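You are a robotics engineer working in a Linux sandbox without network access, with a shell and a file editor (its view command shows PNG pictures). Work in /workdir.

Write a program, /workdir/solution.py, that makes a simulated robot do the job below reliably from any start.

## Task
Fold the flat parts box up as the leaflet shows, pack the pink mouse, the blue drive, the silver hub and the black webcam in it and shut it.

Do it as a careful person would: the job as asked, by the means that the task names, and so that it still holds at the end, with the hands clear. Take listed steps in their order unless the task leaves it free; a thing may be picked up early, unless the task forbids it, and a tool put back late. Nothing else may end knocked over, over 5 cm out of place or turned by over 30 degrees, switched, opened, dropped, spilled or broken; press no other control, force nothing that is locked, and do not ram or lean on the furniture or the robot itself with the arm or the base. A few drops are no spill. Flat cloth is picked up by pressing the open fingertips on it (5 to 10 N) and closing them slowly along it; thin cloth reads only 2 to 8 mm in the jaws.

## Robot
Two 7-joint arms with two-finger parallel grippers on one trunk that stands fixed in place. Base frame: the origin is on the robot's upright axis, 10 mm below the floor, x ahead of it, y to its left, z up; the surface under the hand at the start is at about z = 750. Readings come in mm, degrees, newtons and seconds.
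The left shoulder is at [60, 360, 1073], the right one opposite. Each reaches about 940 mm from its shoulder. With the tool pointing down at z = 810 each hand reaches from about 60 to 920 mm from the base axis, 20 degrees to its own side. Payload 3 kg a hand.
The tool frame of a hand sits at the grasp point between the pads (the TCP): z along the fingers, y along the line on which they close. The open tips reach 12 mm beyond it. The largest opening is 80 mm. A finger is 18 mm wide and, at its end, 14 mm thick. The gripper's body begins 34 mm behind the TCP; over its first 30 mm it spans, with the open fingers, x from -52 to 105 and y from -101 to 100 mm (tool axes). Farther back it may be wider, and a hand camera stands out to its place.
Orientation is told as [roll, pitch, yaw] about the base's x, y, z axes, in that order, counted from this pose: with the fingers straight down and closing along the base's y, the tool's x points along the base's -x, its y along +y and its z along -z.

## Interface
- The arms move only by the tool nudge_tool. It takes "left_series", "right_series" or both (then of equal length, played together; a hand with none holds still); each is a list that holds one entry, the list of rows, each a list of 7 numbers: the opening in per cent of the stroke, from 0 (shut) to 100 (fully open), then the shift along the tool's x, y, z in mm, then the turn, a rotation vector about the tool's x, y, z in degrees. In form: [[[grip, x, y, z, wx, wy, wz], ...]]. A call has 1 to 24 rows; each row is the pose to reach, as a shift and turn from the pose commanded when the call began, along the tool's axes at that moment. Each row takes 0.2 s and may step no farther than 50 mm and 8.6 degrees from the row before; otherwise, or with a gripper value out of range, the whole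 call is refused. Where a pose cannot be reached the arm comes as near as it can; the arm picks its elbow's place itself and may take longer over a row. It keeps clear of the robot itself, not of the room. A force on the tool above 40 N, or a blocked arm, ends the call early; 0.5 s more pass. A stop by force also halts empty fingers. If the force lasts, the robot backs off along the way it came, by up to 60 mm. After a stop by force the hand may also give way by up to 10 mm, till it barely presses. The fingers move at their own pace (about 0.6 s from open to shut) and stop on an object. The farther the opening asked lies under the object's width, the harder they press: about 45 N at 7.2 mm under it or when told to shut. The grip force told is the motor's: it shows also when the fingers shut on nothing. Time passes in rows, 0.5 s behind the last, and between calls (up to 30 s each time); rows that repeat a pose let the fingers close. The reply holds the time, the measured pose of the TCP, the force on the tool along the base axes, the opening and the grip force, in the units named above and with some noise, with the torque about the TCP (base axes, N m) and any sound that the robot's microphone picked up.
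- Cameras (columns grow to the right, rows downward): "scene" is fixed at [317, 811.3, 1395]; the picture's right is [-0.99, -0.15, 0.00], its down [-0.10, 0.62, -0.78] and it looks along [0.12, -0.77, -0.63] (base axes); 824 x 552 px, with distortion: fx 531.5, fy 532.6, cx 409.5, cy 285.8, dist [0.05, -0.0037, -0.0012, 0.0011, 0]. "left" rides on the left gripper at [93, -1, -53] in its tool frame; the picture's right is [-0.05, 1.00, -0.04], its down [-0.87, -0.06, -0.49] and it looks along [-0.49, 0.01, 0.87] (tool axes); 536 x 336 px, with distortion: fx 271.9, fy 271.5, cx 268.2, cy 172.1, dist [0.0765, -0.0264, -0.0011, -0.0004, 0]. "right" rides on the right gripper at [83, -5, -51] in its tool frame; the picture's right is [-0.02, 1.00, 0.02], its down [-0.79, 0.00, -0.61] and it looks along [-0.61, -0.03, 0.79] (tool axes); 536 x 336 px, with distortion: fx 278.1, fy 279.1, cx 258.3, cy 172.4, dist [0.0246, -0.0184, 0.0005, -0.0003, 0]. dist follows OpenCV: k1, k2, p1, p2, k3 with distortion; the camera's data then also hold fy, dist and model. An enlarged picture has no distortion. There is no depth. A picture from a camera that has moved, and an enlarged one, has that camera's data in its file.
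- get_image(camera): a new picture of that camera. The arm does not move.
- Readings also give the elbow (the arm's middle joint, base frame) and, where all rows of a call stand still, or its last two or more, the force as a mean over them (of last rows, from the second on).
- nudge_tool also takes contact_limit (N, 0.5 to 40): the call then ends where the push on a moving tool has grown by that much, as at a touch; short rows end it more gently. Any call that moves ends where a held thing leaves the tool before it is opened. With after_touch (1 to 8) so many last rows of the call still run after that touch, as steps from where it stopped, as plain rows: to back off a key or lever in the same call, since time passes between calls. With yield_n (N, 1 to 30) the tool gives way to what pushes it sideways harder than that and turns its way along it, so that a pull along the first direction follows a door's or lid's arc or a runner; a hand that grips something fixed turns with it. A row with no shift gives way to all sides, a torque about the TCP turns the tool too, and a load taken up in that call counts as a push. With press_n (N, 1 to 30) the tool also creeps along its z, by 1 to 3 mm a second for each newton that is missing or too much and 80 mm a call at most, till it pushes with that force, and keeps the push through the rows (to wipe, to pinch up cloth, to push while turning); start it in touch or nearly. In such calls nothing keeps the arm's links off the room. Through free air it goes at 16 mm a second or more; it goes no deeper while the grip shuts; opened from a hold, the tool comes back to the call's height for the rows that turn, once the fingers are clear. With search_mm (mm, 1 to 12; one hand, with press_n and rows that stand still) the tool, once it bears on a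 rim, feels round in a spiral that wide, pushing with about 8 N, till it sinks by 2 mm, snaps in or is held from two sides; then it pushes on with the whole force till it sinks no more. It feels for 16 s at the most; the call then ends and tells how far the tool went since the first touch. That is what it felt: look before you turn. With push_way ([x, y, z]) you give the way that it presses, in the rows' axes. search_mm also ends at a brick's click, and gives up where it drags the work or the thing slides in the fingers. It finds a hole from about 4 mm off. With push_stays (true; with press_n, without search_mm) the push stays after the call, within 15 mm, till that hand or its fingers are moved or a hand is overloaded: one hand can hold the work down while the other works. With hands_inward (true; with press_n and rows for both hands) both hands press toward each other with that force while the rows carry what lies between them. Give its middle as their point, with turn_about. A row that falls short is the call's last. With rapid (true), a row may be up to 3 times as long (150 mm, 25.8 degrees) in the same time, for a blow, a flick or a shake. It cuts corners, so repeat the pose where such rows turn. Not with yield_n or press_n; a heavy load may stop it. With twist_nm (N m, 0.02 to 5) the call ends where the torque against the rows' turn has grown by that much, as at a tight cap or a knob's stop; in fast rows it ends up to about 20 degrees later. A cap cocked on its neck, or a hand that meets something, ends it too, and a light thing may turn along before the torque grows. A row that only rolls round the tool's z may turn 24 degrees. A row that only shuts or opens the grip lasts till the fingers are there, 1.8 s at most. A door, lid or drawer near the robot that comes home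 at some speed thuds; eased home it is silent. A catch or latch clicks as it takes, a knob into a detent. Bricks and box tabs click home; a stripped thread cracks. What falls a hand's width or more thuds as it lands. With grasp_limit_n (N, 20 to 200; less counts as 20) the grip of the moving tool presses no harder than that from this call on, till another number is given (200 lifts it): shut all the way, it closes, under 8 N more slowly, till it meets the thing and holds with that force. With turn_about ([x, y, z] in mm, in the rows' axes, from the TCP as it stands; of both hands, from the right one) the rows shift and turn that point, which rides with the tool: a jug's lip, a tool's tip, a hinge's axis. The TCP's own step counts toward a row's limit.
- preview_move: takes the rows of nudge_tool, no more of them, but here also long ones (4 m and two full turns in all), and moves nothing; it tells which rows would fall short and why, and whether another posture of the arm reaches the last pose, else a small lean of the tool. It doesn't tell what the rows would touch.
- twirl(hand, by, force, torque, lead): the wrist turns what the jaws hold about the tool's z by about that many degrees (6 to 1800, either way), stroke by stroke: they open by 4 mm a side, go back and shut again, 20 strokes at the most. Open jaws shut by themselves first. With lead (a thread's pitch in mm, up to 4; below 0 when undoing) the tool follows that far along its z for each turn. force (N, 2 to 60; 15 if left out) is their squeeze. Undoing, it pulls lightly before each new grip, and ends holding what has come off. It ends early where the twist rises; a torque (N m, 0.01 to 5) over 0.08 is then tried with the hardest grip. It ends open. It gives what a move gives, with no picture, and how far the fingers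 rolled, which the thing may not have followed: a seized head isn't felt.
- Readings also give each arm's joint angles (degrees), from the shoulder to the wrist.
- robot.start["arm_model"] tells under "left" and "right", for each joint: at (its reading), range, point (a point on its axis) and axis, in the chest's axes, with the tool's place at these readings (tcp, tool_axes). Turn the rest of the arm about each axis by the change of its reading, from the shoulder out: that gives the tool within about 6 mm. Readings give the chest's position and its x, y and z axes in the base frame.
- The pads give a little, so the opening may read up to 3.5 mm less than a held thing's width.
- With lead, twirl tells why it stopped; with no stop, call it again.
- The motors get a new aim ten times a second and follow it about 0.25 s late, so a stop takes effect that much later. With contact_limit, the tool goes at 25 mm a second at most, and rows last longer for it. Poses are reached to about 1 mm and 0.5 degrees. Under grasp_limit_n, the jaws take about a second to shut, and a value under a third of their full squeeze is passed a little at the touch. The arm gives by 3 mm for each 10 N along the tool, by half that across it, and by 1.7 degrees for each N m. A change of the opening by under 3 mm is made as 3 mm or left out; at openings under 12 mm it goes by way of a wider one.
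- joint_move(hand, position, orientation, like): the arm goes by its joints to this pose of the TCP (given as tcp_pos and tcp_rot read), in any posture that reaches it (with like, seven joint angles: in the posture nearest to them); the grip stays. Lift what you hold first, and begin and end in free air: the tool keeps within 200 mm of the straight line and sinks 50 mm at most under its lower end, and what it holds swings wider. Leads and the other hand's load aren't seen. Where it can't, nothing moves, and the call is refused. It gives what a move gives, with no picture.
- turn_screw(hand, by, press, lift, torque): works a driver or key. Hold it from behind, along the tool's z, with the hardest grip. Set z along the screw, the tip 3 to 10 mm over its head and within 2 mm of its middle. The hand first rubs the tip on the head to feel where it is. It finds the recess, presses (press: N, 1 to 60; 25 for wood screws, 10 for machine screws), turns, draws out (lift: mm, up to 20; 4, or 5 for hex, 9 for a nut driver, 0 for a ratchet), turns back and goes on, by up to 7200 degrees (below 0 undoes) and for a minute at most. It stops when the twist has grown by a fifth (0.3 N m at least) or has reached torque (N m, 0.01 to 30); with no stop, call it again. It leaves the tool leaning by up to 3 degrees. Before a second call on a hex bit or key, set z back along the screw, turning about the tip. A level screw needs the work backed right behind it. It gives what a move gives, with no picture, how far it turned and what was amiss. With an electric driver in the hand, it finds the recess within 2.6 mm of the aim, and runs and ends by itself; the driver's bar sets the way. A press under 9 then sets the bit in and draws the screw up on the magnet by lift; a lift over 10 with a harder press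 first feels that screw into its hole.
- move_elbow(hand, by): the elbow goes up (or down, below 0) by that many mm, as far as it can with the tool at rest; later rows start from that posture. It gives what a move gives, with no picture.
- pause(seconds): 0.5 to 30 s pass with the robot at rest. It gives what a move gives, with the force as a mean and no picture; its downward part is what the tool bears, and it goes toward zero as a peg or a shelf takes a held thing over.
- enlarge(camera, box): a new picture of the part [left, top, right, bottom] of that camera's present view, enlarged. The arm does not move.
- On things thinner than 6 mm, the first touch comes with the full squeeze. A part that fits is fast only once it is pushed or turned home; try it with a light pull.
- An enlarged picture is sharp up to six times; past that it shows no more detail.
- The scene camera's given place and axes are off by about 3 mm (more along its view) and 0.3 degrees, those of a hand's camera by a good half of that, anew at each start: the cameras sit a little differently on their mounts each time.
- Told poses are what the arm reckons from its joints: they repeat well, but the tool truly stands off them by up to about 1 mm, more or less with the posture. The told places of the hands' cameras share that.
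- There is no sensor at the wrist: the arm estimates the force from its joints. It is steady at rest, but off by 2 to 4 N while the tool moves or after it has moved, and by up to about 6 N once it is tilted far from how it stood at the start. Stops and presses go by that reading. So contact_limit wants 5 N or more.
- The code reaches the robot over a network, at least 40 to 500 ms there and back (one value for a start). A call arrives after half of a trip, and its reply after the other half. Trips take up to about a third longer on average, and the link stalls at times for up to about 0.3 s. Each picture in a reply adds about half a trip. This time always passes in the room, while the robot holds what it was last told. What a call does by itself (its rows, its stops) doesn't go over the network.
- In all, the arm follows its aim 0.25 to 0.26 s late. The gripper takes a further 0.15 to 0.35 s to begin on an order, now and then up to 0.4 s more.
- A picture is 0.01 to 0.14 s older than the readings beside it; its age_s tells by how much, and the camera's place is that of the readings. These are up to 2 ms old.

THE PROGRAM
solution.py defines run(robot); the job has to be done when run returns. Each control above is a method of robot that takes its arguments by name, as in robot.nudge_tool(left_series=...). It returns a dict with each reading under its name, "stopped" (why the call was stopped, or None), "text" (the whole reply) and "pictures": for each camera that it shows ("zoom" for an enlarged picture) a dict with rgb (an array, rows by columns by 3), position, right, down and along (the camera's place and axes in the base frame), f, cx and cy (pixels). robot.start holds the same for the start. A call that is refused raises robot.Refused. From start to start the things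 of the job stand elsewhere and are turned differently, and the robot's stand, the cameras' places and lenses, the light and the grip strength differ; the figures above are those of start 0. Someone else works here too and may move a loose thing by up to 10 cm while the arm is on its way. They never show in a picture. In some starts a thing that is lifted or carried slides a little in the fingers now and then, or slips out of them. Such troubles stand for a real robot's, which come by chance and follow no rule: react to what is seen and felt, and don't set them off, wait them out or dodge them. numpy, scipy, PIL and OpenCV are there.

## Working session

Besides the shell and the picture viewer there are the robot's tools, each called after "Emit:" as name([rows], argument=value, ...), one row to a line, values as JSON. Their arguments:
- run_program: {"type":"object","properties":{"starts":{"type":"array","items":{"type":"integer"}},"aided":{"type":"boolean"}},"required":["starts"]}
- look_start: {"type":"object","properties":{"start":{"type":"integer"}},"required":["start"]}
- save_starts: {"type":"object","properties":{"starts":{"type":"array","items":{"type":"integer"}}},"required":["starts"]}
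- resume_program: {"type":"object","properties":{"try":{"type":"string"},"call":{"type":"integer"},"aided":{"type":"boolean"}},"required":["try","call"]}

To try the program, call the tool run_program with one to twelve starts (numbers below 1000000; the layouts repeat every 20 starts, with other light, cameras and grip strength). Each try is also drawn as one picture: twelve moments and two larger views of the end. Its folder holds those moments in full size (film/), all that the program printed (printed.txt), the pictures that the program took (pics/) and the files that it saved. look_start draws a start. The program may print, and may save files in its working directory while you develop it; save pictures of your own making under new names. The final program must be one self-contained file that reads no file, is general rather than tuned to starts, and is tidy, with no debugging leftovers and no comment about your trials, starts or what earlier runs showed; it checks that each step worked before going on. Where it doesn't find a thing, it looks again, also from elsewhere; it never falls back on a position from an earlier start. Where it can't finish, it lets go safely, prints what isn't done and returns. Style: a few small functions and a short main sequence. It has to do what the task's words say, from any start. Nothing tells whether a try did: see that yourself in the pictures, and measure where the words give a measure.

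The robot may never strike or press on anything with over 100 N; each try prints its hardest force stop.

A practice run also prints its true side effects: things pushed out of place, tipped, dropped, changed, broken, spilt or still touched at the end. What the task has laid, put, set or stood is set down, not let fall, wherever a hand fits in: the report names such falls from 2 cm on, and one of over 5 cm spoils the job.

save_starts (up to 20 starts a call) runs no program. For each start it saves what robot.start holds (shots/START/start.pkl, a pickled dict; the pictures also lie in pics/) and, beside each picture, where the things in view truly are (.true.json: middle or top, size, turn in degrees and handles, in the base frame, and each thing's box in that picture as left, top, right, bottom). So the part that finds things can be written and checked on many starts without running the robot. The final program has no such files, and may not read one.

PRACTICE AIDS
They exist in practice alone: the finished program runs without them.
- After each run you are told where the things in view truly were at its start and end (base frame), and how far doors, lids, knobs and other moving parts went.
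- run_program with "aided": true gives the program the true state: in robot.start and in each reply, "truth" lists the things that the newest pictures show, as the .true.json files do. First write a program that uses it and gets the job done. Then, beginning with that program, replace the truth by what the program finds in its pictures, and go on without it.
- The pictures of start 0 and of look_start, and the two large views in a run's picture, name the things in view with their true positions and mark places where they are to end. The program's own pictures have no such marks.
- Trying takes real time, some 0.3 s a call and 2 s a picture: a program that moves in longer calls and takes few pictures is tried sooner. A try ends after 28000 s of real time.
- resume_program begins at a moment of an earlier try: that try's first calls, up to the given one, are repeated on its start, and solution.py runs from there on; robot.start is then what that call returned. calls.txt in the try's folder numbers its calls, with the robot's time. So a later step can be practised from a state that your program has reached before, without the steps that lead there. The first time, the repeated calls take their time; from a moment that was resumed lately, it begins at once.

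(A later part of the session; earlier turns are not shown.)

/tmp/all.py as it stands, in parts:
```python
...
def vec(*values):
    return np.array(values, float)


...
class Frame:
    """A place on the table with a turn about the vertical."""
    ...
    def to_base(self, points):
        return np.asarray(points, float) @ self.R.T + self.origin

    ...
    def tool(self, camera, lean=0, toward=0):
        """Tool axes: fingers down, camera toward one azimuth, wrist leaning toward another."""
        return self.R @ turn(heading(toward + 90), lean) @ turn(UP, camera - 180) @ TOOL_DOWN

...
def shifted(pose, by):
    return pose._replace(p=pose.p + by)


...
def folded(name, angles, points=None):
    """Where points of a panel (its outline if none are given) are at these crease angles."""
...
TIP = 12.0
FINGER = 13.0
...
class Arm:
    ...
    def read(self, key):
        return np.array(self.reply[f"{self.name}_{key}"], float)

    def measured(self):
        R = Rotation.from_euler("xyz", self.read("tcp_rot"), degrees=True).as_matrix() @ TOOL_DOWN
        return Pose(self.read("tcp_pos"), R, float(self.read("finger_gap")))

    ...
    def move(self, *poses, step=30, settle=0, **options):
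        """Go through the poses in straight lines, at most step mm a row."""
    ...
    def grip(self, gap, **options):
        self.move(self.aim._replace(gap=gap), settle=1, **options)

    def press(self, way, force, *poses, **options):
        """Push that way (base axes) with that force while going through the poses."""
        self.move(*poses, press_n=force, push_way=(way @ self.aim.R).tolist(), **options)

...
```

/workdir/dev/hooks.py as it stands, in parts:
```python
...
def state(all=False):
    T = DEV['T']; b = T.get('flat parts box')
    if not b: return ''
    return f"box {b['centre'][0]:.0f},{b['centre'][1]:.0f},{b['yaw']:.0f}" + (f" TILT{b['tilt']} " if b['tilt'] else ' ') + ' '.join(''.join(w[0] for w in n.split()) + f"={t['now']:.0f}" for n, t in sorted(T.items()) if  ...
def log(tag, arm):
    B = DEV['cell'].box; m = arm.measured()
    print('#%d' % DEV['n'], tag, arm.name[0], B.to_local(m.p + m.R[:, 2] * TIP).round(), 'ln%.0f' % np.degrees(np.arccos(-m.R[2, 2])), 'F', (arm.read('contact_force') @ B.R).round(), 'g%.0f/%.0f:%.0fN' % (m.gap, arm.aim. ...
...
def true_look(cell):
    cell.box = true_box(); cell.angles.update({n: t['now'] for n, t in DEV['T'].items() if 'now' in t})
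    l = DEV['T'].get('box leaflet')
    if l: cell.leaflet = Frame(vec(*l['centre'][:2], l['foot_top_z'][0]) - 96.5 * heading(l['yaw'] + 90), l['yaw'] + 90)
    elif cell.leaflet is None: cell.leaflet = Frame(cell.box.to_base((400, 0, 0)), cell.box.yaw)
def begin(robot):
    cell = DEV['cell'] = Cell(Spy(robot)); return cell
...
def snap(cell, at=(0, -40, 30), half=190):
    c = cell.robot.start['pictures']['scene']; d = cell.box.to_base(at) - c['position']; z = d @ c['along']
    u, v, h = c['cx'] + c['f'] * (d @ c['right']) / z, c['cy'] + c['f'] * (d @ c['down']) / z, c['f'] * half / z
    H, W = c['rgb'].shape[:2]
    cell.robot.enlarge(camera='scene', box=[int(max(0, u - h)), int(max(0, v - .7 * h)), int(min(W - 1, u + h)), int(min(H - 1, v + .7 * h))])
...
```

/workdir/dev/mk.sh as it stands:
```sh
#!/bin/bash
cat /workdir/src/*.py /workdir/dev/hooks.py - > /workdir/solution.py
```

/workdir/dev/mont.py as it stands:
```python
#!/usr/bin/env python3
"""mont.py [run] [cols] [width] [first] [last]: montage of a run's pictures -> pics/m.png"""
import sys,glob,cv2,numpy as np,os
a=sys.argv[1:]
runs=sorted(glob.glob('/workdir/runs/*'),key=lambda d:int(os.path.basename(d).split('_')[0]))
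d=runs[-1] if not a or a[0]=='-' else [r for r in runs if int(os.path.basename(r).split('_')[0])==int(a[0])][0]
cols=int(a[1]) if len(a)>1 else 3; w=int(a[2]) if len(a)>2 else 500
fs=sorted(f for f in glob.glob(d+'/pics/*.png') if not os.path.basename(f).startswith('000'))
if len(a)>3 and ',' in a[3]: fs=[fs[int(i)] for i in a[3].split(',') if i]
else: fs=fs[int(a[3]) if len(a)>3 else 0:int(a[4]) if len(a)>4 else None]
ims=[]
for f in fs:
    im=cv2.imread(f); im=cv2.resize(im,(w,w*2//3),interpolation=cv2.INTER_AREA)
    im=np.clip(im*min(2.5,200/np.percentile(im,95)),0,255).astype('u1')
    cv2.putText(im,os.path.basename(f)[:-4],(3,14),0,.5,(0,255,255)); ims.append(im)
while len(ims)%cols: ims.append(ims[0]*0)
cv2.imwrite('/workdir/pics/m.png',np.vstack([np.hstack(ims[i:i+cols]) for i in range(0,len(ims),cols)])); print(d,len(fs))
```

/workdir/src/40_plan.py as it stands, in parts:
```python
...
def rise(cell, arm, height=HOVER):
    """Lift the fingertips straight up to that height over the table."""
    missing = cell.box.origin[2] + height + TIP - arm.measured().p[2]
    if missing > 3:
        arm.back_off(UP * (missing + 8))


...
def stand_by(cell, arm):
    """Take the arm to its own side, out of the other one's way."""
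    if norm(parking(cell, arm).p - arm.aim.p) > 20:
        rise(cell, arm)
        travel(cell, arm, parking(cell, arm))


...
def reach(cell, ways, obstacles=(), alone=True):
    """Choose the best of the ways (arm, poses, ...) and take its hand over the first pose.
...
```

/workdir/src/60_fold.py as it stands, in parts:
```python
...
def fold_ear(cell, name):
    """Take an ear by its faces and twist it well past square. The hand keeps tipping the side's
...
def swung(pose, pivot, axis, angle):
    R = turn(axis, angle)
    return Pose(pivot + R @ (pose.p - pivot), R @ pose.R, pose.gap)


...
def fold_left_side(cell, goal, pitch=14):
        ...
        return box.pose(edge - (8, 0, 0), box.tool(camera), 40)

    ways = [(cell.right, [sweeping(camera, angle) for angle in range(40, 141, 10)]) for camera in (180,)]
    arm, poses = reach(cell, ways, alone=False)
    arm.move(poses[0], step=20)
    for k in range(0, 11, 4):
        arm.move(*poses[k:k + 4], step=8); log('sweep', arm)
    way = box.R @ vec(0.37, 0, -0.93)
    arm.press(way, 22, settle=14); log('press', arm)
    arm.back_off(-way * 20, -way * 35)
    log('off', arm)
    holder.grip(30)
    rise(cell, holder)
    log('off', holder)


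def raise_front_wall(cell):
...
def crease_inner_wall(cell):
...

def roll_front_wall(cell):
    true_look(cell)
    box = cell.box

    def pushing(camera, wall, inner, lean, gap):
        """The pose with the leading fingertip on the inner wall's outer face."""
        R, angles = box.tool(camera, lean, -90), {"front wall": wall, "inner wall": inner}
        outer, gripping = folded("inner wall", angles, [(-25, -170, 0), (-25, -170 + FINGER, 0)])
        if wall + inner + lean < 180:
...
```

```bash
cd /workdir; python3 - <<'E'
p='/workdir/src/60_fold.py'; s=open(p).read()
a=s.index('def roll_front_wall')
s=s[:a]+'''def roll_front_wall(cell, x=-25):
    true_look(cell)
    box = cell.box

    def pushing(camera, wall, inner):
        """The pose with the leading fingertip's outer edge on the inner wall's outer face."""
        point = folded("inner wall", {"front wall": wall, "inner wall": inner}, [(x, -169, 0)])[0]
        return box.pose(point, box.tool(camera, 25, -90), 44 + 2 * FINGER, 90)._replace(gap=44)

    def astride(camera, y, z, lean, gap):
        """The pose with the trailing fingertip's gripping edge at that place."""
        return box.pose((x, y, z), box.tool(camera, lean, -90), gap, -90)

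    ways = [(cell.right, [pushing(camera, *at) for at in ((22, 45), (40, 54), (60, 68), (72, 83))]
             + [astride(camera, *at) for at in ((-104, 35, 25, 44), (-95, 39, 25, 34), (-84, 39, 25, 31), (-84, 36, 0, 26), (-84, 24, 0, 22), (-84, 16, 0, 19))], camera) for camera in (0, 180)]
    arm, poses, camera = reach(cell, ways, alone=False)
    arm.move(poses[0], step=20)
    for k, pose in enumerate(poses[1:]):
        arm.move(pose, step=5)
        log('push', arm)
        if k == 1:
            cell.left.move(swung(cell.left.aim, box.to_base((101.5, 0, 1.5)), box.R @ Y, -12)._replace(gap=0))
            log('side', cell.left)
        if k == 2:
            cell.left.move(swung(cell.left.aim, box.to_base((101.5, 0, 1.5)), box.R @ Y, -7)._replace(gap=0))
            log('side', cell.left)
    at = lambda y, z, gap: box.pose((x, y, z), box.tool(camera), gap)
    arm.move(at(-77, 16, 0), step=5, settle=4, grasp_limit_n=200); log('pinch', arm)
    arm.move(at(-77, 10, 0), step=2, settle=4); log('down', arm)
    for k in range(2):
        arm.move(at(-77, 16, arm.measured().gap + 2), step=5, settle=2); log('ease', arm)
        arm.move(at(-77, 16, 0), step=5, settle=4); log('pinch', arm)
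        arm.move(at(-77, 9, 0), step=2, settle=4); log('down', arm)
    arm.grip(30)
    rise(cell, arm)
    log('off', arm)
'''
open(p,'w').write(s)
E
dev/mk.sh <<'E'
def run(robot):
    cell = begin(robot)
    try:
        roll_front_wall(cell)
    except Trouble as e:
        print(e); snap(cell)
E
```

```text
(no output)
```

Emit:
resume_program(try="073_start5", call=152, aided=true)

```text
start 5: the program ran to its end; ended at 303 s after 19 calls; force stops 1, the hardest at 47 N; side effects: sp box roll is still touched; sp box inner is still touched; sp box right side is still touched; picture: runs/075_start5/film.png
truly, at the start (base frame, mm): flat parts box middle [512.0, 245.0, 739.0], turned -13.0 degrees; pink mouse middle [396.0, -223.0, 754.0], turned 66.0 degrees; flat parts box inside top [512.0, 247.0, 741.0], turned -13.0 degrees; blue drive middle [602.0, -51.0, 746.0], turned 83.0 degrees; silver hub middle [564.0, -283.0, 747.0], turned -108.0 degrees; black webcam middle [495.0, -42.0, 750.0], turned -64.0 degrees; flat parts box front wall middle [489.0, 143.0, 739.0], turned to -0.0 degrees (shut 90.0, open 0.0); flat parts box wall top middle [484.0, 118.0, 739.0], turned to -0.0 degrees (shut 90.0, open 0.0); flat parts box left side middle [391.0, 272.0, 739.0], turned to -0.0 degrees (shut 90.0, open 0.0); flat parts box left front ear middle [368.0, 168.0, 739.0], turned to -0.0 degrees (shut 90.0, open 0.0); flat parts box inner wall middle [478.0, 93.0, 739.0], turned to 0.0 degrees (shut 90.0, open 0.0); flat parts box back wall middle [535.0, 347.0, 739.0], turned to -0.0 degrees (shut 90.0, open 0.0); flat parts box right side middle [633.0, 218.0, 739.0], turned to 0.0 degrees (shut 90.0, open 0.0); flat parts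 box right front ear middle [610.0, 114.0, 739.0], turned to -0.0 degrees (shut 90.0, open 0.0); flat parts box left back ear middle [414.0, 373.0, 739.0], turned to 0.0 degrees (shut 90.0, open 0.0); flat parts box right back ear middle [656.0, 319.0, 739.0], turned to 0.0 degrees (shut 90.0, open 0.0)
truly, at the end (base frame, mm): flat parts box middle [538.0, 222.0, 739.0], turned -14.0 degrees; flat parts box inside top [538.0, 224.0, 741.0], turned -14.0 degrees; blue drive middle [602.0, -51.0, 746.0], turned 83.0 degrees; silver hub middle [564.0, -283.0, 747.0], turned -108.0 degrees; flat parts box inner wall middle [524.0, 166.0, 788.0], turned to 88.3 degrees (shut 90.0, open 0.0); flat parts box wall top middle [518.0, 144.0, 788.0], turned to 8.5 degrees (shut 90.0, open 0.0); flat parts box right back ear middle [634.0, 286.0, 762.0], turned to 73.2 degrees (shut 90.0, open 0.0); flat parts box front wall middle [518.0, 143.0, 762.0], turned to 90.6 degrees (shut 90.0, open 0.0); flat parts box right side middle [637.0, 197.0, 762.0], turned to 88.2 degrees (shut 90.0, open 0.0); flat parts box left front ear middle [444.0, 165.0, 766.0], turned to 90.9 degrees (shut 90.0, open 0.0); flat parts box left side middle [436.0, 247.0, 762.0], turned to 81.4 degrees (shut 90.0, open 0.0); flat parts box back wall middle [563.0, 323.0, 739.0], turned to 0.0 degrees (shut 90.0, open 0.0); flat parts box right lid wing middle [698.0, 394.0, 740.0], turned to 1.3 degrees (shut 90.0, open 0.0); flat parts box left back ear middle [480.0, 324.0, 765.0], turned to 74.5 degrees (shut 90.0, open 0.0); flat parts box lid middle [587.0, 419.0, 739.0], turned to -0.0 degrees (shut 90.0, open 0.0); flat parts box lid flap middle [610.0, 511.0, 740.0], turned to 1.0 degrees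 (shut 90.0, open 0.0)
truly, parts that move: flat parts box front wall turns from 90 (shut) to 0 (open) degrees: -0 at the start, -0 to 91.6 on the way, 90.6 at the end; flat parts box wall top turns from 90 (shut) to 0 (open) degrees: -0 at the start, -0 to 13.5 on the way, 8.5 at the end; flat parts box left side turns from 90 (shut) to 0 (open) degrees: -0 at the start, -0 to 147.6 on the way, 81.4 at the end; flat parts box left front ear turns from 90 (shut) to 0 (open) degrees: -0 at the start, -24.2 to 144.6 on the way, 90.9 at the end; flat parts box inner wall turns from 90 (shut) to 0 (open) degrees: 0 at the start, 0 to 97.6 on the way, 88.3 at the end; flat parts box back wall turns from 90 (shut) to 0 (open) degrees: -0 at the start, -1.6 to 3 on the way, 0 at the end; flat parts box right side turns from 90 (shut) to 0 (open) degrees: 0 at the start, 0 to 88.6 on the way, 88.2 at the end; flat parts box right front ear turns from 90 (shut) to 0 (open) degrees: -0 at the start, -6.1 to 140.2 on the way, 90.1 at the end
reach [20. 20.] 0.0
#9 push r [ -25. -152.   56.] ln25 F [-2. -2.  0.] g44/44:0N box 538,219,-13 fw=41 iw=51 lbe=74 lfe=74 ls=75 rbe=73 rfe=72 rs=70 
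#10 push r [ -25. -118.   61.] ln25 F [-0. -3.  1.] g44/44:0N box 538,220,-13 fw=60 iw=64 lfe=79 rfe=77 wt=4 
#11 side l [105.  56.  29.] ln28 F [1. 2. 3.] g3/0:39N box 538,220,-13 fw=58 iw=66 rfe=83 rs=82 
#12 push r [-25. -99.  53.] ln25 F [-0. -2.  2.] g44/44:0N box 537,221,-14 fw=67 iw=79 lfe=82 rfe=85 wt=7 
#13 side l [101.  56.  29.] ln27 F [0. 3. 4.] g3/0:39N box 537,221,-14 rfe=88 rs=88 
#14 push r [-25. -83.  48.] ln25 F [-2. -2.  6.] g44/44:1N box 537,221,-14 fw=81 iw=83 lfe=95 
#15 push r [-25. -79.  49.] ln26 F [-1. -1.  6.] g34/34:1N box 537,221,-14  
#16 push r [-25. -70.  48.] ln25 F [ 2. -2.  5.] g32/31:0N box 537,221,-14 fw=89 lfe=106 ls=78 rfe=90 
#17 push r [-25. -66.  51.] ln1 F [-3. -3. 27.] g26/26:0N box 537,221,-14 fw=92 lfe=110 ls=80 rfe=112 wt=11 
   #18 stopped in row 3 (right hand): 47 N 
the right arm: stopped in row 3 (right hand): the force on the tool passed its limit at 47 N (the readings are from after the stop); the commanded pose is now the measured one
```

```bash
cd /workdir
python3 - <<'E'
p='/workdir/src/60_fold.py'; s=open(p).read()
s=s.replace('''    arm.press(way, 22, settle=14); log('press', arm)
''','''    for _ in range(6):
        arm.press(way, 29, settle=9); log('press', arm)
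        if arm.measured().p[2] - TIP - box.origin[2] < 19.5: break
        arm.move(shifted(arm.aim, -6 * way), step=4)
''')
open(p,'w').write(s)
E
dev/mk.sh <<'E'
def run(robot):
    cell = begin(robot)
    true_look(cell)
    try:
        fold_left_side(cell, Frame((530, 220, cell.box.origin[2]), -10))
        for name in ('left front ear', 'left back ear', 'right back ear', 'right front ear'):
            true_look(cell); fold_ear(cell, name)
        raise_front_wall(cell)
        crease_inner_wall(cell)
        roll_front_wall(cell)
    except Trouble as e:
        print(e); snap(cell)
E
```

```text
(no output)
```

Emit:
resume_program(try="057_start5", call=54, aided=true)

```text
start 5: the program ran to its end; ended at 309 s after 118 calls; force stops 1, the hardest at 44 N; side effects: sp box front is still touched; sp box inner is still touched; sp box right side is still touched; picture: runs/076_start5/film.png
truly, at the start (base frame, mm): flat parts box middle [512.0, 245.0, 739.0], turned -13.0 degrees; pink mouse middle [396.0, -223.0, 754.0], turned 66.0 degrees; flat parts box inside top [512.0, 247.0, 741.0], turned -13.0 degrees; blue drive middle [602.0, -51.0, 746.0], turned 83.0 degrees; silver hub middle [564.0, -283.0, 747.0], turned -108.0 degrees; black webcam middle [495.0, -42.0, 750.0], turned -64.0 degrees; flat parts box front wall middle [489.0, 143.0, 739.0], turned to -0.0 degrees (shut 90.0, open 0.0); flat parts box wall top middle [484.0, 118.0, 739.0], turned to -0.0 degrees (shut 90.0, open 0.0); flat parts box left side middle [391.0, 272.0, 739.0], turned to -0.0 degrees (shut 90.0, open 0.0); flat parts box left front ear middle [368.0, 168.0, 739.0], turned to -0.0 degrees (shut 90.0, open 0.0); flat parts box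 inner wall middle [478.0, 93.0, 739.0], turned to 0.0 degrees (shut 90.0, open 0.0); flat parts box back wall middle [535.0, 347.0, 739.0], turned to -0.0 degrees (shut 90.0, open 0.0); flat parts box right side middle [633.0, 218.0, 739.0], turned to 0.0 degrees (shut 90.0, open 0.0); flat parts box right front ear middle [610.0, 114.0, 739.0], turned to -0.0 degrees (shut 90.0, open 0.0); flat parts box left back ear middle [414.0, 373.0, 739.0], turned to 0.0 degrees (shut 90.0, open 0.0); flat parts box right back ear middle [656.0, 319.0, 739.0], turned to 0.0 degrees (shut 90.0, open 0.0)
truly, at the end (base frame, mm): flat parts box middle [525.0, 213.0, 739.0], turned -19.0 degrees; flat parts box inside top [526.0, 214.0, 741.0], turned -19.0 degrees; blue drive middle [602.0, -51.0, 746.0], turned 83.0 degrees; silver hub middle [564.0, -283.0, 747.0], turned -108.0 degrees; black webcam middle [495.0, -42.0, 750.0], turned -64.0 degrees; flat parts box wall top middle [500.0, 136.0, 788.0], turned to 12.2 degrees (shut 90.0, open 0.0); flat parts box inner wall middle [505.0, 153.0, 777.0], turned to 116.1 degrees (shut 90.0, open 0.0); flat parts box front wall middle [499.0, 135.0, 762.0], turned to 90.5 degrees (shut 90.0, open 0.0); flat parts box right back ear middle [626.0, 269.0, 762.0], turned to 73.4 degrees (shut 90.0, open 0.0); flat parts box left front ear middle [428.0, 163.0, 765.0], turned to 90.5 degrees (shut 90.0, open 0.0); flat parts box right side middle [622.0, 180.0, 762.0], turned to 88.6 degrees (shut 90.0, open 0.0); flat parts box right front ear middle [570.0, 115.0, 763.0], turned to 90.0 degrees (shut 90.0, open 0.0); flat parts box left side middle [426.0, 246.0, 762.0], turned to 83.2 degrees (shut 90.0, open 0.0); flat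 parts box back wall middle [558.0, 311.0, 739.0], turned to 0.0 degrees (shut 90.0, open 0.0); flat parts box right lid wing middle [699.0, 372.0, 740.0], turned to 1.4 degrees (shut 90.0, open 0.0); flat parts box left back ear middle [477.0, 320.0, 764.0], turned to 70.1 degrees (shut 90.0, open 0.0)
truly, parts that move: flat parts box front wall turns from 90 (shut) to 0 (open) degrees: -0 at the start, -0 to 90.6 on the way, 90.5 at the end; flat parts box wall top turns from 90 (shut) to 0 (open) degrees: -0 at the start, -0 to 13.9 on the way, 12.2 at the end; flat parts box left side turns from 90 (shut) to 0 (open) degrees: -0 at the start, -0 to 160.8 on the way, 83.2 at the end; flat parts box left front ear turns from 90 (shut) to 0 (open) degrees: -0 at the start, -71 to 144 on the way, 90.5 at the end; flat parts box inner wall turns from 90 (shut) to 0 (open) degrees: 0 at the start, 0 to 116.1 on the way, 116.1 at the end; flat parts box back wall turns from 90 (shut) to 0 (open) degrees: -0 at the start, -1.6 to 3 on the way, 0 at the end; flat parts box right side turns from 90 (shut) to 0 (open) degrees: 0 at the start, 0 to 88.6 on the way, 88.6 at the end; flat parts box right front ear turns from 90 (shut) to 0 (open) degrees: -0 at the start, -4.3 to 141.8 on the way, 90 at the end
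] ln18 F [-0. -1.  1.] g60/60:0N box 525,209,-18 TILT1  
#89 c r [ -25. -121.   60.] ln18 F [ 1.  0. -1.] g50/50:0N box 525,209,-18 TILT2 fw=41 
#90 c r [ -25. -116.   69.] ln18 F [ 0.  0. -2.] g35/35:1N box 525,210,-18 TILT2 fw=49 lfe=79 ls=80 
#91 c r [ -25. -109.   76.] ln18 F [ 2. -0. -1.] g21/20:0N box 525,210,-18 TILT2 fw=58 lfe=82 rfe=76 wt=3 
#92 c r [ -25. -106.   76.] ln18 F [ 1. -2. -2.] g21/20:0N box 525,210,-18 TILT2 fw=60 
#93 c r [ -25. -106.   76.] ln18 F [ 1. -3. -2.] g3/0:38N box 525,210,-18 TILT2 fw=66 lfe=84 rfe=80 
#94 c r [ -25. -122.   68.] ln30 F [ 1. -1. -0.] g3/0:39N box 525,209,-18 TILT2 fw=52 lfe=80 rfe=73 
#95 c r [ -24. -130.   61.] ln30 F [1. 0. 1.] g3/0:39N box 525,209,-18 TILT1 fw=42 iw=9 lfe=76 wt=8 
#96 c r [ -24. -131.   54.] ln16 F [1. 3. 3.] g3/0:39N box 525,209,-18 TILT1 fw=33 iw=26 wt=14 
#97 c r [ -24. -129.   43.] ln5 F [ 1. -0.  4.] g3/0:40N box 525,209,-18 fw=20 iw=60 
#98 c r [ -25. -123.   29.] ln24 F [-2. -2.  5.] g3/0:39N box 525,210,-18 fw=7 iw=96 wt=10 
#99 c r [ -25. -125.   45.] ln10 F [ 0.  2. -0.] g3/0:39N box 525,210,-18 fw=23 iw=71 wt=5 
#100 c r [ -25. -124.   56.] ln0 F [ 1.  2. -0.] g3/0:39N box 525,210,-18 TILT1 fw=33 iw=53 wt=3 
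#102 off r [ -25. -124.  108.] ln0 F [-1. -1.  1.] g40/40:0N box 525,211,-18 fw=29 iw=48 
reach [20. 20.] 0.0
#107 push r [ -25. -152.   56.] ln25 F [ 1. -2. -1.] g44/44:0N box 525,212,-18 fw=41 iw=51 
#108 push r [ -25. -119.   60.] ln25 F [-2. -2. -0.] g44/44:0N box 525,212,-18 fw=60 iw=64 lfe=82 rfe=77 wt=4 
#109 side l [105.  55.  29.] ln28 F [1. 1. 2.] g3/0:39N box 525,212,-18 rfe=83 rs=81 
#110 push r [-25. -98.  53.] ln25 F [ 2. -4.  3.] g44/44:0N box 525,213,-19 fw=69 iw=78 lfe=84 rfe=85 wt=7 
#111 side l [102.  54.  29.] ln27 F [2. 2. 3.] g3/0:39N box 525,212,-19 rfe=88 rs=88 
#112 push r [-24. -84.  47.] ln25 F [ 2. -2.  6.] g44/44:0N box 525,212,-19 fw=81 iw=86 lfe=87 
#113 push r [-25. -79.  48.] ln25 F [ 2. -3.  4.] g34/34:1N box 525,212,-19 iw=88 wt=9 
#114 push r [-24. -70.  47.] ln25 F [ 0. -3.  4.] g31/31:0N box 525,212,-19 fw=89 iw=85 lfe=89 rfe=90 
#115 push r [-24. -69.  45.] ln1 F [-2. -2. 15.] g26/26:0N box 525,212,-19 fw=91 iw=99 lfe=91 wt=12 
#116 push r [-24. -69.  41.] ln1 F [-3. -5. 30.] g24/22:10N box 525,212,-19 iw=108 ls=82 
   #117 stopped in row 2 (right hand): 44 N 
the right arm: stopped in row 2 (right hand): the force on the tool passed its limit at 44 N (the readings are from after the stop); the commanded pose is now the measured one
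```

```bash
cd /workdir; sed -n 18,48p runs/076_start5/printed.txt | cut -c1-150; python3 dev/mont.py - 1 900 3 4
```

```text
#31 sweep r [-98. -30.  42.] ln0 F [-5. -0.  2.] g40/40:0N box 531,220,-10 ls=108 
#32 sweep r [-80. -30.  32.] ln0 F [-6. -0.  5.] g40/40:0N box 531,220,-10 lbe=-1 ls=136 
#33 press r [-73. -28.  25.] ln0 F [-9. -8. 24.] g40/40:0N box 532,220,-10 lbe=-20 lfe=-20 ls=147 
#35 press r [-71. -28.  21.] ln0 F [-9. -9. 25.] g40/40:0N box 532,220,-10 lbe=-43 lfe=-43 ls=153 
#37 press r [-69. -28.  16.] ln0 F [-11. -10.  26.] g40/40:0N box 532,220,-10 lbe=-73 lfe=-71 ls=161 
#38 off r [-88. -31.  54.] ln0 F [1. 0. 1.] g40/40:0N box 530,220,-10 lbe=-36 lfe=-36 ls=94 
#40 off l [111.  54.  93.] ln22 F [-2. -1.  0.] g30/30:0N box 530,220,-10 rs=61 
reach [-inf  20.  20. -inf] 0.0
#46 grip l [-123. -110.   28.] ln2 F [-1.  0.  1.] g2/0:39N box 513,227,-13 lfe=3 ls=91 
#48 ear l [-81. -45.  32.] ln9 F [0. 1. 2.] g2/0:38N box 526,225,-6 TILT1 lfe=144 ls=85 
#51  off l [-63. -85.  93.] ln9 F [-1.  0. -2.] g30/30:0N box 525,227,-7 lfe=74 ls=88 
reach [ 20. -inf -inf -inf] 0.0
#55 grip l [-125.  110.   27.] ln1 F [-0.  2.  1.] g2/0:39N box 497,220,-9 lbe=-2 ls=90 
#57 ear l [-81.  45.  32.] ln8 F [0. 1. 2.] g3/0:39N box 510,213,-16 TILT1 lbe=138 ls=86 
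#60  off l [-64.  85.  94.] ln8 F [-0.  0. -1.] g30/30:0N box 510,212,-16 lbe=70 ls=89 
reach [-inf  20. -inf -inf] 0.0
#64 grip l [114. 117.  25.] ln15 F [-0.  0.  3.] g2/0:39N box 518,204,-13 TILT2 bw=2 rbe=-3 rs=75 
#66 ear l [81. 45. 32.] ln8 F [-1.  1.  1.] g2/0:39N box 512,203,-11 TILT1 bw=-1 rbe=143 rs=85 
#69  off l [63. 85. 93.] ln8 F [-0.  0.  0.] g30/30:0N box 514,203,-12 rbe=74 rs=61 
reach [ 20. -11.  20. -inf] 0.0
#73 grip l [ 114. -118.   25.] ln15 F [-1. -1.  3.] g2/0:39N box 528,209,-16 TILT1 rfe=-4 rs=75 
#75 ear l [ 81. -45.  32.] ln9 F [-2. -0.  1.] g2/0:39N box 523,211,-18 TILT1 bw=1 rfe=142 rs=84 
#78  off l [ 63. -85.  93.] ln8 F [-1. -0. -0.] g30/30:0N box 525,210,-18 rfe=73 rs=61 
reach [20. 20. -5. -1.] 0.0
#82 grip l [111.  55.  27.] ln33 F [-0. -1.  4.] g3/0:38N box 525,212,-18 rs=70 
#83 tipped l [111. -82. 144.] ln53 F [-2. -1.  3.] g3/0:40N box 503,144,-17 TILT78 bw=-2 fw=72 iw=2 ls=81 rfe=82 wt=4 
#84 back l [111.  55.  28.] ln33 F [-0. -1.  4.] g3/0:39N box 525,209,-18 TILT1 bw=1 fw=34 rfe=72 wt=1 
reach [20. 20.] 0.0
#88 c r [ -25. -126.   50.] ln18 F [-0. -1.  1.] g60/60:0N box 525,209,-18 TILT1  
#89 c r [ -25. -121.   60.] ln18 F [ 1.  0. -1.] g50/50:0N box 525,209,-18 TILT2 fw=41 
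#90 c r [ -25. -116.   69.] ln18 F [ 0.  0. -2.] g35/35:1N box 525,210,-18 TILT2 fw=49 lfe=79 ls=80 
/workdir/runs/076_start5 1
```

View /workdir/pics/m.png

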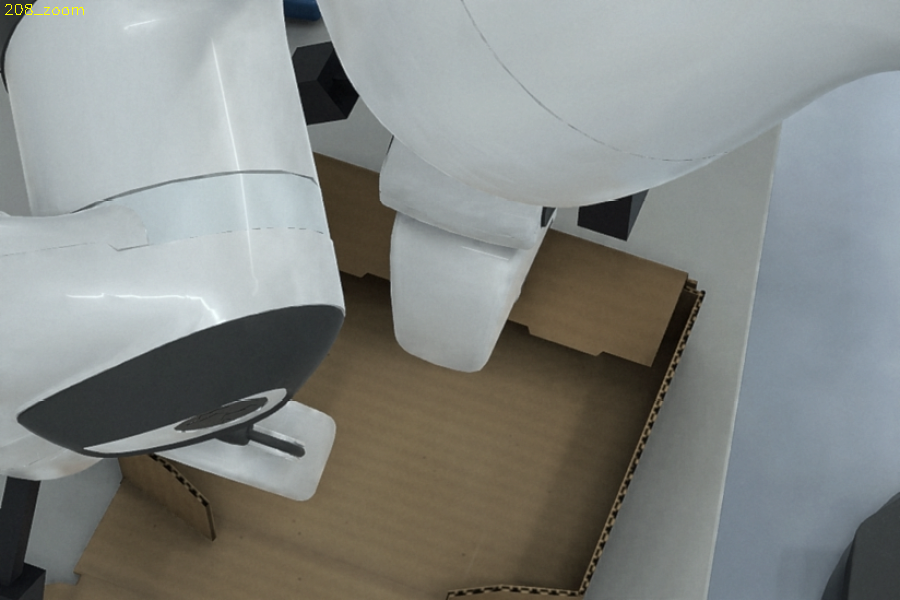

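```bash
cd /workdir
python3 - <<'E'
p='/workdir/src/60_fold.py'; s=open(p).read()
a=s.index('def roll_front_wall')
s=s[:a]+'''def seat_corner(cell):
    true_look(cell)
    box = cell.box
    ways = [(cell.right, [box.pose((-97.5 - d, -72 - d, 29), box.tool(camera), 32) for d in (13, -1)]) for camera in (-135, 45)]
    arm, poses = reach(cell, ways, alone=False)
    arm.move(poses[0], step=15); log('down', arm)
    arm.move(poses[1], step=4); log('seat', arm)
    arm.move(shifted(poses[1], box.R @ vec(0, -8, 0)), step=4); log('seat', arm)
    arm.move(poses[0], step=4); log('seat', arm)
    rise(cell, arm)


def square_side(cell, by):
    cell.left.move(swung(cell.left.aim, cell.box.to_base((101.5, 0, 1.5)), cell.box.R @ Y, -by)._replace(gap=0))
    log('side', cell.left)


def roll_straight(cell):
    true_look(cell)
    box = cell.box

    def pushing(camera, x, wall, top):
        """The pose with the leading fingertip's outer edge on the inner wall's outer face."""
        R = box.tool(camera, 25, -90)
        edge, point = folded("inner wall", {"front wall": wall, "wall top": top}, [(x, -175, 0), (x, -165, 0)])
        if wall + top < 65:
            point = edge + 10 * R[:, 2] @ box.R
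        return box.pose(point, R, 44 + 2 * FINGER, 90)._replace(gap=44)

    def astride(camera, x, y, z, lean, gap):
        """The pose with the trailing fingertip's gripping edge at that place."""
        return box.pose((x, y, z), box.tool(camera, lean, -90), gap, -90)

    ways = [(cell.right, [shifted(pushing(camera, x, 32, 0), box.R @ Y * -14)] + [pushing(camera, x, *at) for at in ((34, 0), (48, 0), (62, 2), (75, 4), (88, 10), (90, 35), (90, 60))]
             + [astride(camera, x, *at) for at in ((-90, 35, 25, 33), (-84, 32, 15, 30), (-84, 28, 0, 26), (-84, 18, 0, 20), (-84, 16, 0, 14))], camera, x) for x in (0,) for camera in (0, 180)]
    arm, poses, camera, x = reach(cell, ways, alone=False)
    arm.move(poses[0], step=20)
    for k, pose in enumerate(poses[1:]):
        arm.move(pose, step=5)
        log('push', arm)
        if k == 2: square_side(cell, 12)
        if k == 3: square_side(cell, 8)
    at = lambda y, z, gap: box.pose((x, y, z), box.tool(camera), gap)
    arm.move(at(-77, 16, 0), step=5, settle=4, grasp_limit_n=200); log('pinch', arm)
    arm.grip(30)
    rise(cell, arm)
    log('off', arm)


'''+s[a:]
open(p,'w').write(s)
E
dev/mk.sh <<'E'
def run(robot):
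    cell = begin(robot)
    true_look(cell)
    try:
        seat_corner(cell)
        roll_straight(cell)
    except Trouble as e:
        print(e)
    snap(cell)
E
```

```text
(no output)
```

Emit:
resume_program(try="076_start5", call=138, aided=true)

```text
start 5: the program ran to its end; ended at 301 s after 29 calls; force stops 0; side effects: sp box front is still touched; sp box inner is still touched; sp box right side is still touched; picture: runs/077_start5/film.png
truly, at the start (base frame, mm): flat parts box middle [512.0, 245.0, 739.0], turned -13.0 degrees; pink mouse middle [396.0, -223.0, 754.0], turned 66.0 degrees; flat parts box inside top [512.0, 247.0, 741.0], turned -13.0 degrees; blue drive middle [602.0, -51.0, 746.0], turned 83.0 degrees; silver hub middle [564.0, -283.0, 747.0], turned -108.0 degrees; black webcam middle [495.0, -42.0, 750.0], turned -64.0 degrees; flat parts box front wall middle [489.0, 143.0, 739.0], turned to -0.0 degrees (shut 90.0, open 0.0); flat parts box wall top middle [484.0, 118.0, 739.0], turned to -0.0 degrees (shut 90.0, open 0.0); flat parts box left side middle [391.0, 272.0, 739.0], turned to -0.0 degrees (shut 90.0, open 0.0); flat parts box left front ear middle [368.0, 168.0, 739.0], turned to -0.0 degrees (shut 90.0, open 0.0); flat parts box inner wall middle [478.0, 93.0, 739.0], turned to 0.0 degrees (shut 90.0, open 0.0); flat parts box back wall middle [535.0, 347.0, 739.0], turned to -0.0 degrees (shut 90.0, open 0.0); flat parts box right side middle [633.0, 218.0, 739.0], turned to 0.0 degrees (shut 90.0, open 0.0); flat parts box right front ear middle [610.0, 114.0, 739.0], turned to -0.0 degrees (shut 90.0, open 0.0); flat parts box left back ear middle [414.0, 373.0, 739.0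], turned to 0.0 degrees (shut 90.0, open 0.0); flat parts box right back ear middle [656.0, 319.0, 739.0], turned to 0.0 degrees (shut 90.0, open 0.0)
truly, at the end (base frame, mm): flat parts box middle [525.0, 210.0, 739.0], turned -18.0 degrees; flat parts box inside top [525.0, 212.0, 741.0], turned -18.0 degrees; blue drive middle [602.0, -51.0, 746.0], turned 83.0 degrees; silver hub middle [564.0, -283.0, 747.0], turned -108.0 degrees; flat parts box wall top middle [501.0, 136.0, 784.0], turned to 97.8 degrees (shut 90.0, open 0.0); flat parts box inner wall middle [505.0, 149.0, 764.0], turned to 54.9 degrees (shut 90.0, open 0.0); flat parts box front wall middle [500.0, 133.0, 762.0], turned to 90.4 degrees (shut 90.0, open 0.0); flat parts box right back ear middle [625.0, 268.0, 762.0], turned to 73.4 degrees (shut 90.0, open 0.0); flat parts box right side middle [622.0, 179.0, 762.0], turned to 90.0 degrees (shut 90.0, open 0.0); flat parts box left front ear middle [432.0, 158.0, 761.0], turned to 89.8 degrees (shut 90.0, open 0.0); flat parts box back wall middle [557.0, 310.0, 739.0], turned to 0.0 degrees (shut 90.0, open 0.0); flat parts box left side middle [429.0, 242.0, 762.0], turned to 91.6 degrees (shut 90.0, open 0.0); flat parts box right lid wing middle [697.0, 371.0, 740.0], turned to 1.4 degrees (shut 90.0, open 0.0); flat parts box left back ear middle [479.0, 317.0, 761.0], turned to 70.1 degrees (shut 90.0, open 0.0); flat parts box lid middle [588.0, 404.0, 739.0], turned to -0.0 degrees (shut 90.0, open 0.0); flat parts box lid flap middle [617.0, 494.0, 740.0], turned to 0.8 degrees (shut 90.0, open 0.0)
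truly, parts that move: flat parts box front wall turns from 90 (shut) to 0 (open) degrees: -0 at the start, -0 to 90.6 on the way, 90.4 at the end; flat parts box wall top turns from 90 (shut) to 0 (open) degrees: -0 at the start, -0 to 99 on the way, 97.8 at the end; flat parts box left side turns from 90 (shut) to 0 (open) degrees: -0 at the start, -0 to 160.8 on the way, 91.6 at the end; flat parts box left front ear turns from 90 (shut) to 0 (open) degrees: -0 at the start, -71 to 144 on the way, 89.8 at the end; flat parts box inner wall turns from 90 (shut) to 0 (open) degrees: 0 at the start, 0 to 54.9 on the way, 54.9 at the end; flat parts box back wall turns from 90 (shut) to 0 (open) degrees: -0 at the start, -1.6 to 3 on the way, 0 at the end; flat parts box right side turns from 90 (shut) to 0 (open) degrees: 0 at the start, 0 to 90.1 on the way, 90 at the end; flat parts box right front ear turns from 90 (shut) to 0 (open) degrees: -0 at the start, -4.3 to 141.8 on the way, 89.9 at the end
reach [20. 20.] 0.0
#7 down r [-110.  -85.   29.] ln0 F [-1. -0.  2.] g32/32:0N box 525,209,-18 TILT1 fw=32 lbe=70 lfe=74 ls=81 rbe=74 rfe=72 rs=70 
#8 seat r [-96. -71.  29.] ln0 F [-2. -1. -1.] g32/32:0N box 525,209,-18 TILT2 lfe=97 ls=92 
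#9 seat r [-97. -79.  29.] ln0 F [0. 0. 0.] g32/32:0N box 525,209,-18 TILT1 lfe=88 
#10 seat r [-110.  -85.   29.] ln0 F [0. 0. 0.] g32/32:0N box 525,209,-18 TILT1  
reach [19. 19.] 0.0
#16 push r [  -0. -188.   29.] ln25 F [ 0. -1.  0.] g44/44:0N box 525,209,-18 TILT1  
#17 push r [   0. -173.   46.] ln25 F [ 2. -1.  0.] g44/44:0N box 525,210,-18 TILT2 bw=2 fw=45 
#18 push r [   0. -153.   60.] ln25 F [-0. -3.  0.] g44/44:0N box 525,210,-18 TILT2 fw=58 iw=3 rfe=76 wt=3 
#19 side l [105.  56.  29.] ln28 F [2. 1. 2.] g3/0:39N box 525,210,-18 TILT1 rfe=83 rs=82 
#20 push r [  -1. -134.   67.] ln25 F [-0. -3.  0.] g44/44:0N box 525,210,-18 TILT1 fw=72 rfe=86 
#21 side l [101.  56.  30.] ln27 F [3. 1. 6.] g3/0:39N box 525,210,-18 TILT2 rfe=88 rs=90 
#22 push r [  -0. -111.   70.] ln25 F [-1. -4. -1.] g44/44:0N box 525,211,-18 TILT2 fw=88 lfe=90 
#23 push r [ -0. -94.  65.] ln25 F [-2. -6.  2.] g44/44:0N box 526,212,-18 TILT1 fw=91 iw=12 rfe=90 wt=18 
#24 push r [  0. -82.  53.] ln25 F [-3. -5.  3.] g44/44:0N box 526,212,-18 TILT1 wt=46 
#25 push r [  0. -75.  46.] ln26 F [-3. -3.  7.] g33/33:1N box 526,212,-18 bw=0 iw=10 wt=66 
#26 push r [  1. -69.  39.] ln16 F [-2. -3.  7.] g30/30:0N box 526,212,-18 iw=8 wt=95 
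#27 push r [  1. -69.  36.] ln1 F [ 0. -0. 13.] g26/26:0N box 525,211,-18 iw=25 wt=99 
   #28 stopped in row 3 (right hand): the held thing left the tool; the commanded pose is now the measured one
the right arm: stopped in row 3 (right hand): the held thing left the tool; the commanded pose is now the measured one
```

```bash
cd /workdir
dev/mk.sh <<'E'
def run(robot):
    cell = begin(robot)
    true_look(cell); box = cell.box; L, R = cell.arms
    cam = 0 if (box.R @ X) @ R.aim.R[:, 0] > 0 else 180
    at = lambda y, z, gap, x=0: box.pose((x, y, z), box.tool(cam), gap, -90)
    def go(*a, **k):
        for i in range(3):
            try: R.move(at(*a), step=4, **k); break
            except Trouble as e:
                if 'left the tool' not in str(e): raise
        log('go', R)
    try:
        go(-84, 18, 20); go(-84, 16, 14); go(-84, 16, 10, settle=2); go(-78, 16, 0, settle=4, grasp_limit_n=200)
        go(-92, 16, 30, settle=2)
        rise(cell, R); log('off', R)
        stand_by(cell, R)
        L.grip(30); stand_by(cell, L); log('off', L); print(state(True))
    except Trouble as e:
        print(e)
    snap(cell)
E
```

```text
(no output)
```

Emit:
resume_program(try="077_start5", call=166, aided=true)

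```text
start 5: the program ran to its end; ended at 322 s after 15 calls; force stops 0; side effects: none; picture: runs/078_start5/film.png
truly, at the start (base frame, mm): flat parts box middle [512.0, 245.0, 739.0], turned -13.0 degrees; pink mouse middle [396.0, -223.0, 754.0], turned 66.0 degrees; flat parts box inside top [512.0, 247.0, 741.0], turned -13.0 degrees; blue drive middle [602.0, -51.0, 746.0], turned 83.0 degrees; silver hub middle [564.0, -283.0, 747.0], turned -108.0 degrees; black webcam middle [495.0, -42.0, 750.0], turned -64.0 degrees; flat parts box front wall middle [489.0, 143.0, 739.0], turned to -0.0 degrees (shut 90.0, open 0.0); flat parts box wall top middle [484.0, 118.0, 739.0], turned to -0.0 degrees (shut 90.0, open 0.0); flat parts box left side middle [391.0, 272.0, 739.0], turned to -0.0 degrees (shut 90.0, open 0.0); flat parts box left front ear middle [368.0, 168.0, 739.0], turned to -0.0 degrees (shut 90.0, open 0.0); flat parts box inner wall middle [478.0, 93.0, 739.0], turned to 0.0 degrees (shut 90.0, open 0.0); flat parts box back wall middle [535.0, 347.0, 739.0], turned to -0.0 degrees (shut 90.0, open 0.0); flat parts box right side middle [633.0, 218.0, 739.0], turned to 0.0 degrees (shut 90.0, open 0.0); flat parts box right front ear middle [610.0, 114.0, 739.0], turned to -0.0 degrees (shut 90.0, open 0.0); flat parts box left back ear middle [414.0, 373.0, 739.0], turned to 0.0 degrees (shut 90.0, open 0.0); flat parts box right back ear middle [656.0, 319.0, 739.0], turned to 0.0 degrees (shut 90.0, open 0.0)
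truly, at the end (base frame, mm): flat parts box middle [522.0, 212.0, 739.0], turned -18.0 degrees; pink mouse middle [396.0, -223.0, 754.0], turned 66.0 degrees; blue drive middle [602.0, -51.0, 746.0], turned 83.0 degrees; silver hub middle [564.0, -283.0, 747.0], turned -108.0 degrees; black webcam middle [495.0, -42.0, 750.0], turned -64.0 degrees; flat parts box left lid wing middle [477.0, 443.0, 739.0], turned to 0.4 degrees (shut 90.0, open 0.0); flat parts box lid middle [585.0, 405.0, 739.0], turned to 0.0 degrees (shut 90.0, open 0.0); flat parts box lid flap middle [614.0, 495.0, 740.0], turned to 0.8 degrees (shut 90.0, open 0.0); flat parts box back wall middle [554.0, 311.0, 739.0], turned to -0.0 degrees (shut 90.0, open 0.0); flat parts box left side middle [426.0, 243.0, 762.0], turned to 91.3 degrees (shut 90.0, open 0.0); flat parts box right back ear middle [631.0, 266.0, 769.0], turned to 73.4 degrees (shut 90.0, open 0.0); flat parts box right lid wing middle [694.0, 373.0, 740.0], turned to 1.3 degrees (shut 90.0, open 0.0); flat parts box inner wall middle [494.0, 126.0, 794.0], turned to 37.5 degrees (shut 90.0, open 0.0); flat parts box right side middle [627.0, 178.0, 760.0], turned to 68.1 degrees (shut 90.0, open 0.0); flat parts box wall top middle [488.0, 108.0, 778.0], turned to 54.1 degrees (shut 90.0, open 0.0); flat parts box front wall middle [492.0, 121.0, 757.0], turned to 51.1 degrees (shut 90.0, open 0.0)
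truly, parts that move: flat parts box front wall turns from 90 (shut) to 0 (open) degrees: -0 at the start, -0 to 90.6 on the way, 51.1 at the end; flat parts box wall top turns from 90 (shut) to 0 (open) degrees: -0 at the start, -0 to 99 on the way, 54.1 at the end; flat parts box left side turns from 90 (shut) to 0 (open) degrees: -0 at the start, -0 to 91.7 on the way, 91.3 at the end; flat parts box left front ear turns from 90 (shut) to 0 (open) degrees: -0 at the start, -0 to 96.9 on the way, 89.8 at the end; flat parts box inner wall turns from 90 (shut) to 0 (open) degrees: 0 at the start, 0 to 73.9 on the way, 37.5 at the end; flat parts box back wall turns from 90 (shut) to 0 (open) degrees: -0 at the start, -0 to 1.6 on the way, -0 at the end; flat parts box right side turns from 90 (shut) to 0 (open) degrees: 0 at the start, 0 to 90.1 on the way, 68.1 at the end; flat parts box right front ear turns from 90 (shut) to 0 (open) degrees: -0 at the start, -0 to -0 on the way, -0 at the end
   #0 stopped in row 3 (right hand): the held thing left the tool; the commanded pose is now the measured one
#5 go r [  1. -72.  22.] ln0 F [ 0. -0.  7.] g21/20:3N box 525,210,-18 fw=90 iw=57 lbe=70 lfe=90 ls=92 rbe=73 rs=90 wt=98 
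#6 go r [  1. -75.  21.] ln1 F [-0.  1. 11.] g19/14:18N box 524,209,-18 iw=63 wt=95 
#7 go r [  1. -75.  21.] ln1 F [-1.  3. 11.] g18/10:39N box 524,209,-18 iw=71 wt=89 
#8 go r [  1. -75.  21.] ln1 F [-1. -0. 11.] g17/0:37N box 524,209,-18 iw=74 wt=87 
#9 go r [  0. -76.  16.] ln0 F [-1.  3.  2.] g31/30:1N box 525,209,-18 fw=88 iw=65 wt=92 
#10 off r [  0. -77.  92.] ln0 F [ 1. -1. -0.] g30/30:0N box 525,211,-18 fw=52 iw=39 wt=56 
#14 off l [-125.  210.  240.] ln0 F [-0. -0.  0.] g30/30:0N box 522,212,-18 rs=68 wt=54 
box 522,212,-18 bw=-0 f=1 fw=51 iw=38 lbe=70 lfe=90 ls=91 lw=0 l=0 rbe=73 rs=68 rw=1 wt=54
```

```bash
cd /workdir; dev/mk.sh <<'E'
def run(robot):
    cell = begin(robot)
    true_look(cell); box = cell.box; L, R = cell.arms
    cam = 0 if (box.R @ X) @ R.aim.R[:, 0] > 0 else 180
    at = lambda y, z, gap, lean=0, x=0: box.pose((x, y, z), box.tool(cam, lean, -90), gap)
    def go(*a, **k):
        for i in range(3):
            try: R.move(at(*a), step=k.pop('step', 4), **k); break
            except Trouble as e:
                if 'left the tool' not in str(e): raise
        log('go', R)
    try:
        go(-70, 16, 28); go(-70, 7, 28, -10); go(-73, 7, 0, -10, settle=3, grasp_limit_n=200)
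        for lean in (-6, -2, 2, 6, 10, 14):
            go(-83.5 + R.measured().gap / 2, 8, 0, lean, settle=2)
        go(-78, 8, 0, 0, settle=2); go(-78, 8, 0, -8, settle=2)
        go(-75, 10, 30, settle=2)
        rise(cell, R); log('off', R)
        stand_by(cell, R)
        L.grip(30); stand_by(cell, L); log('off', L); print(state(True))
    except Trouble as e:
        print(e)
    snap(cell)
E
```

```text
(no output)
```

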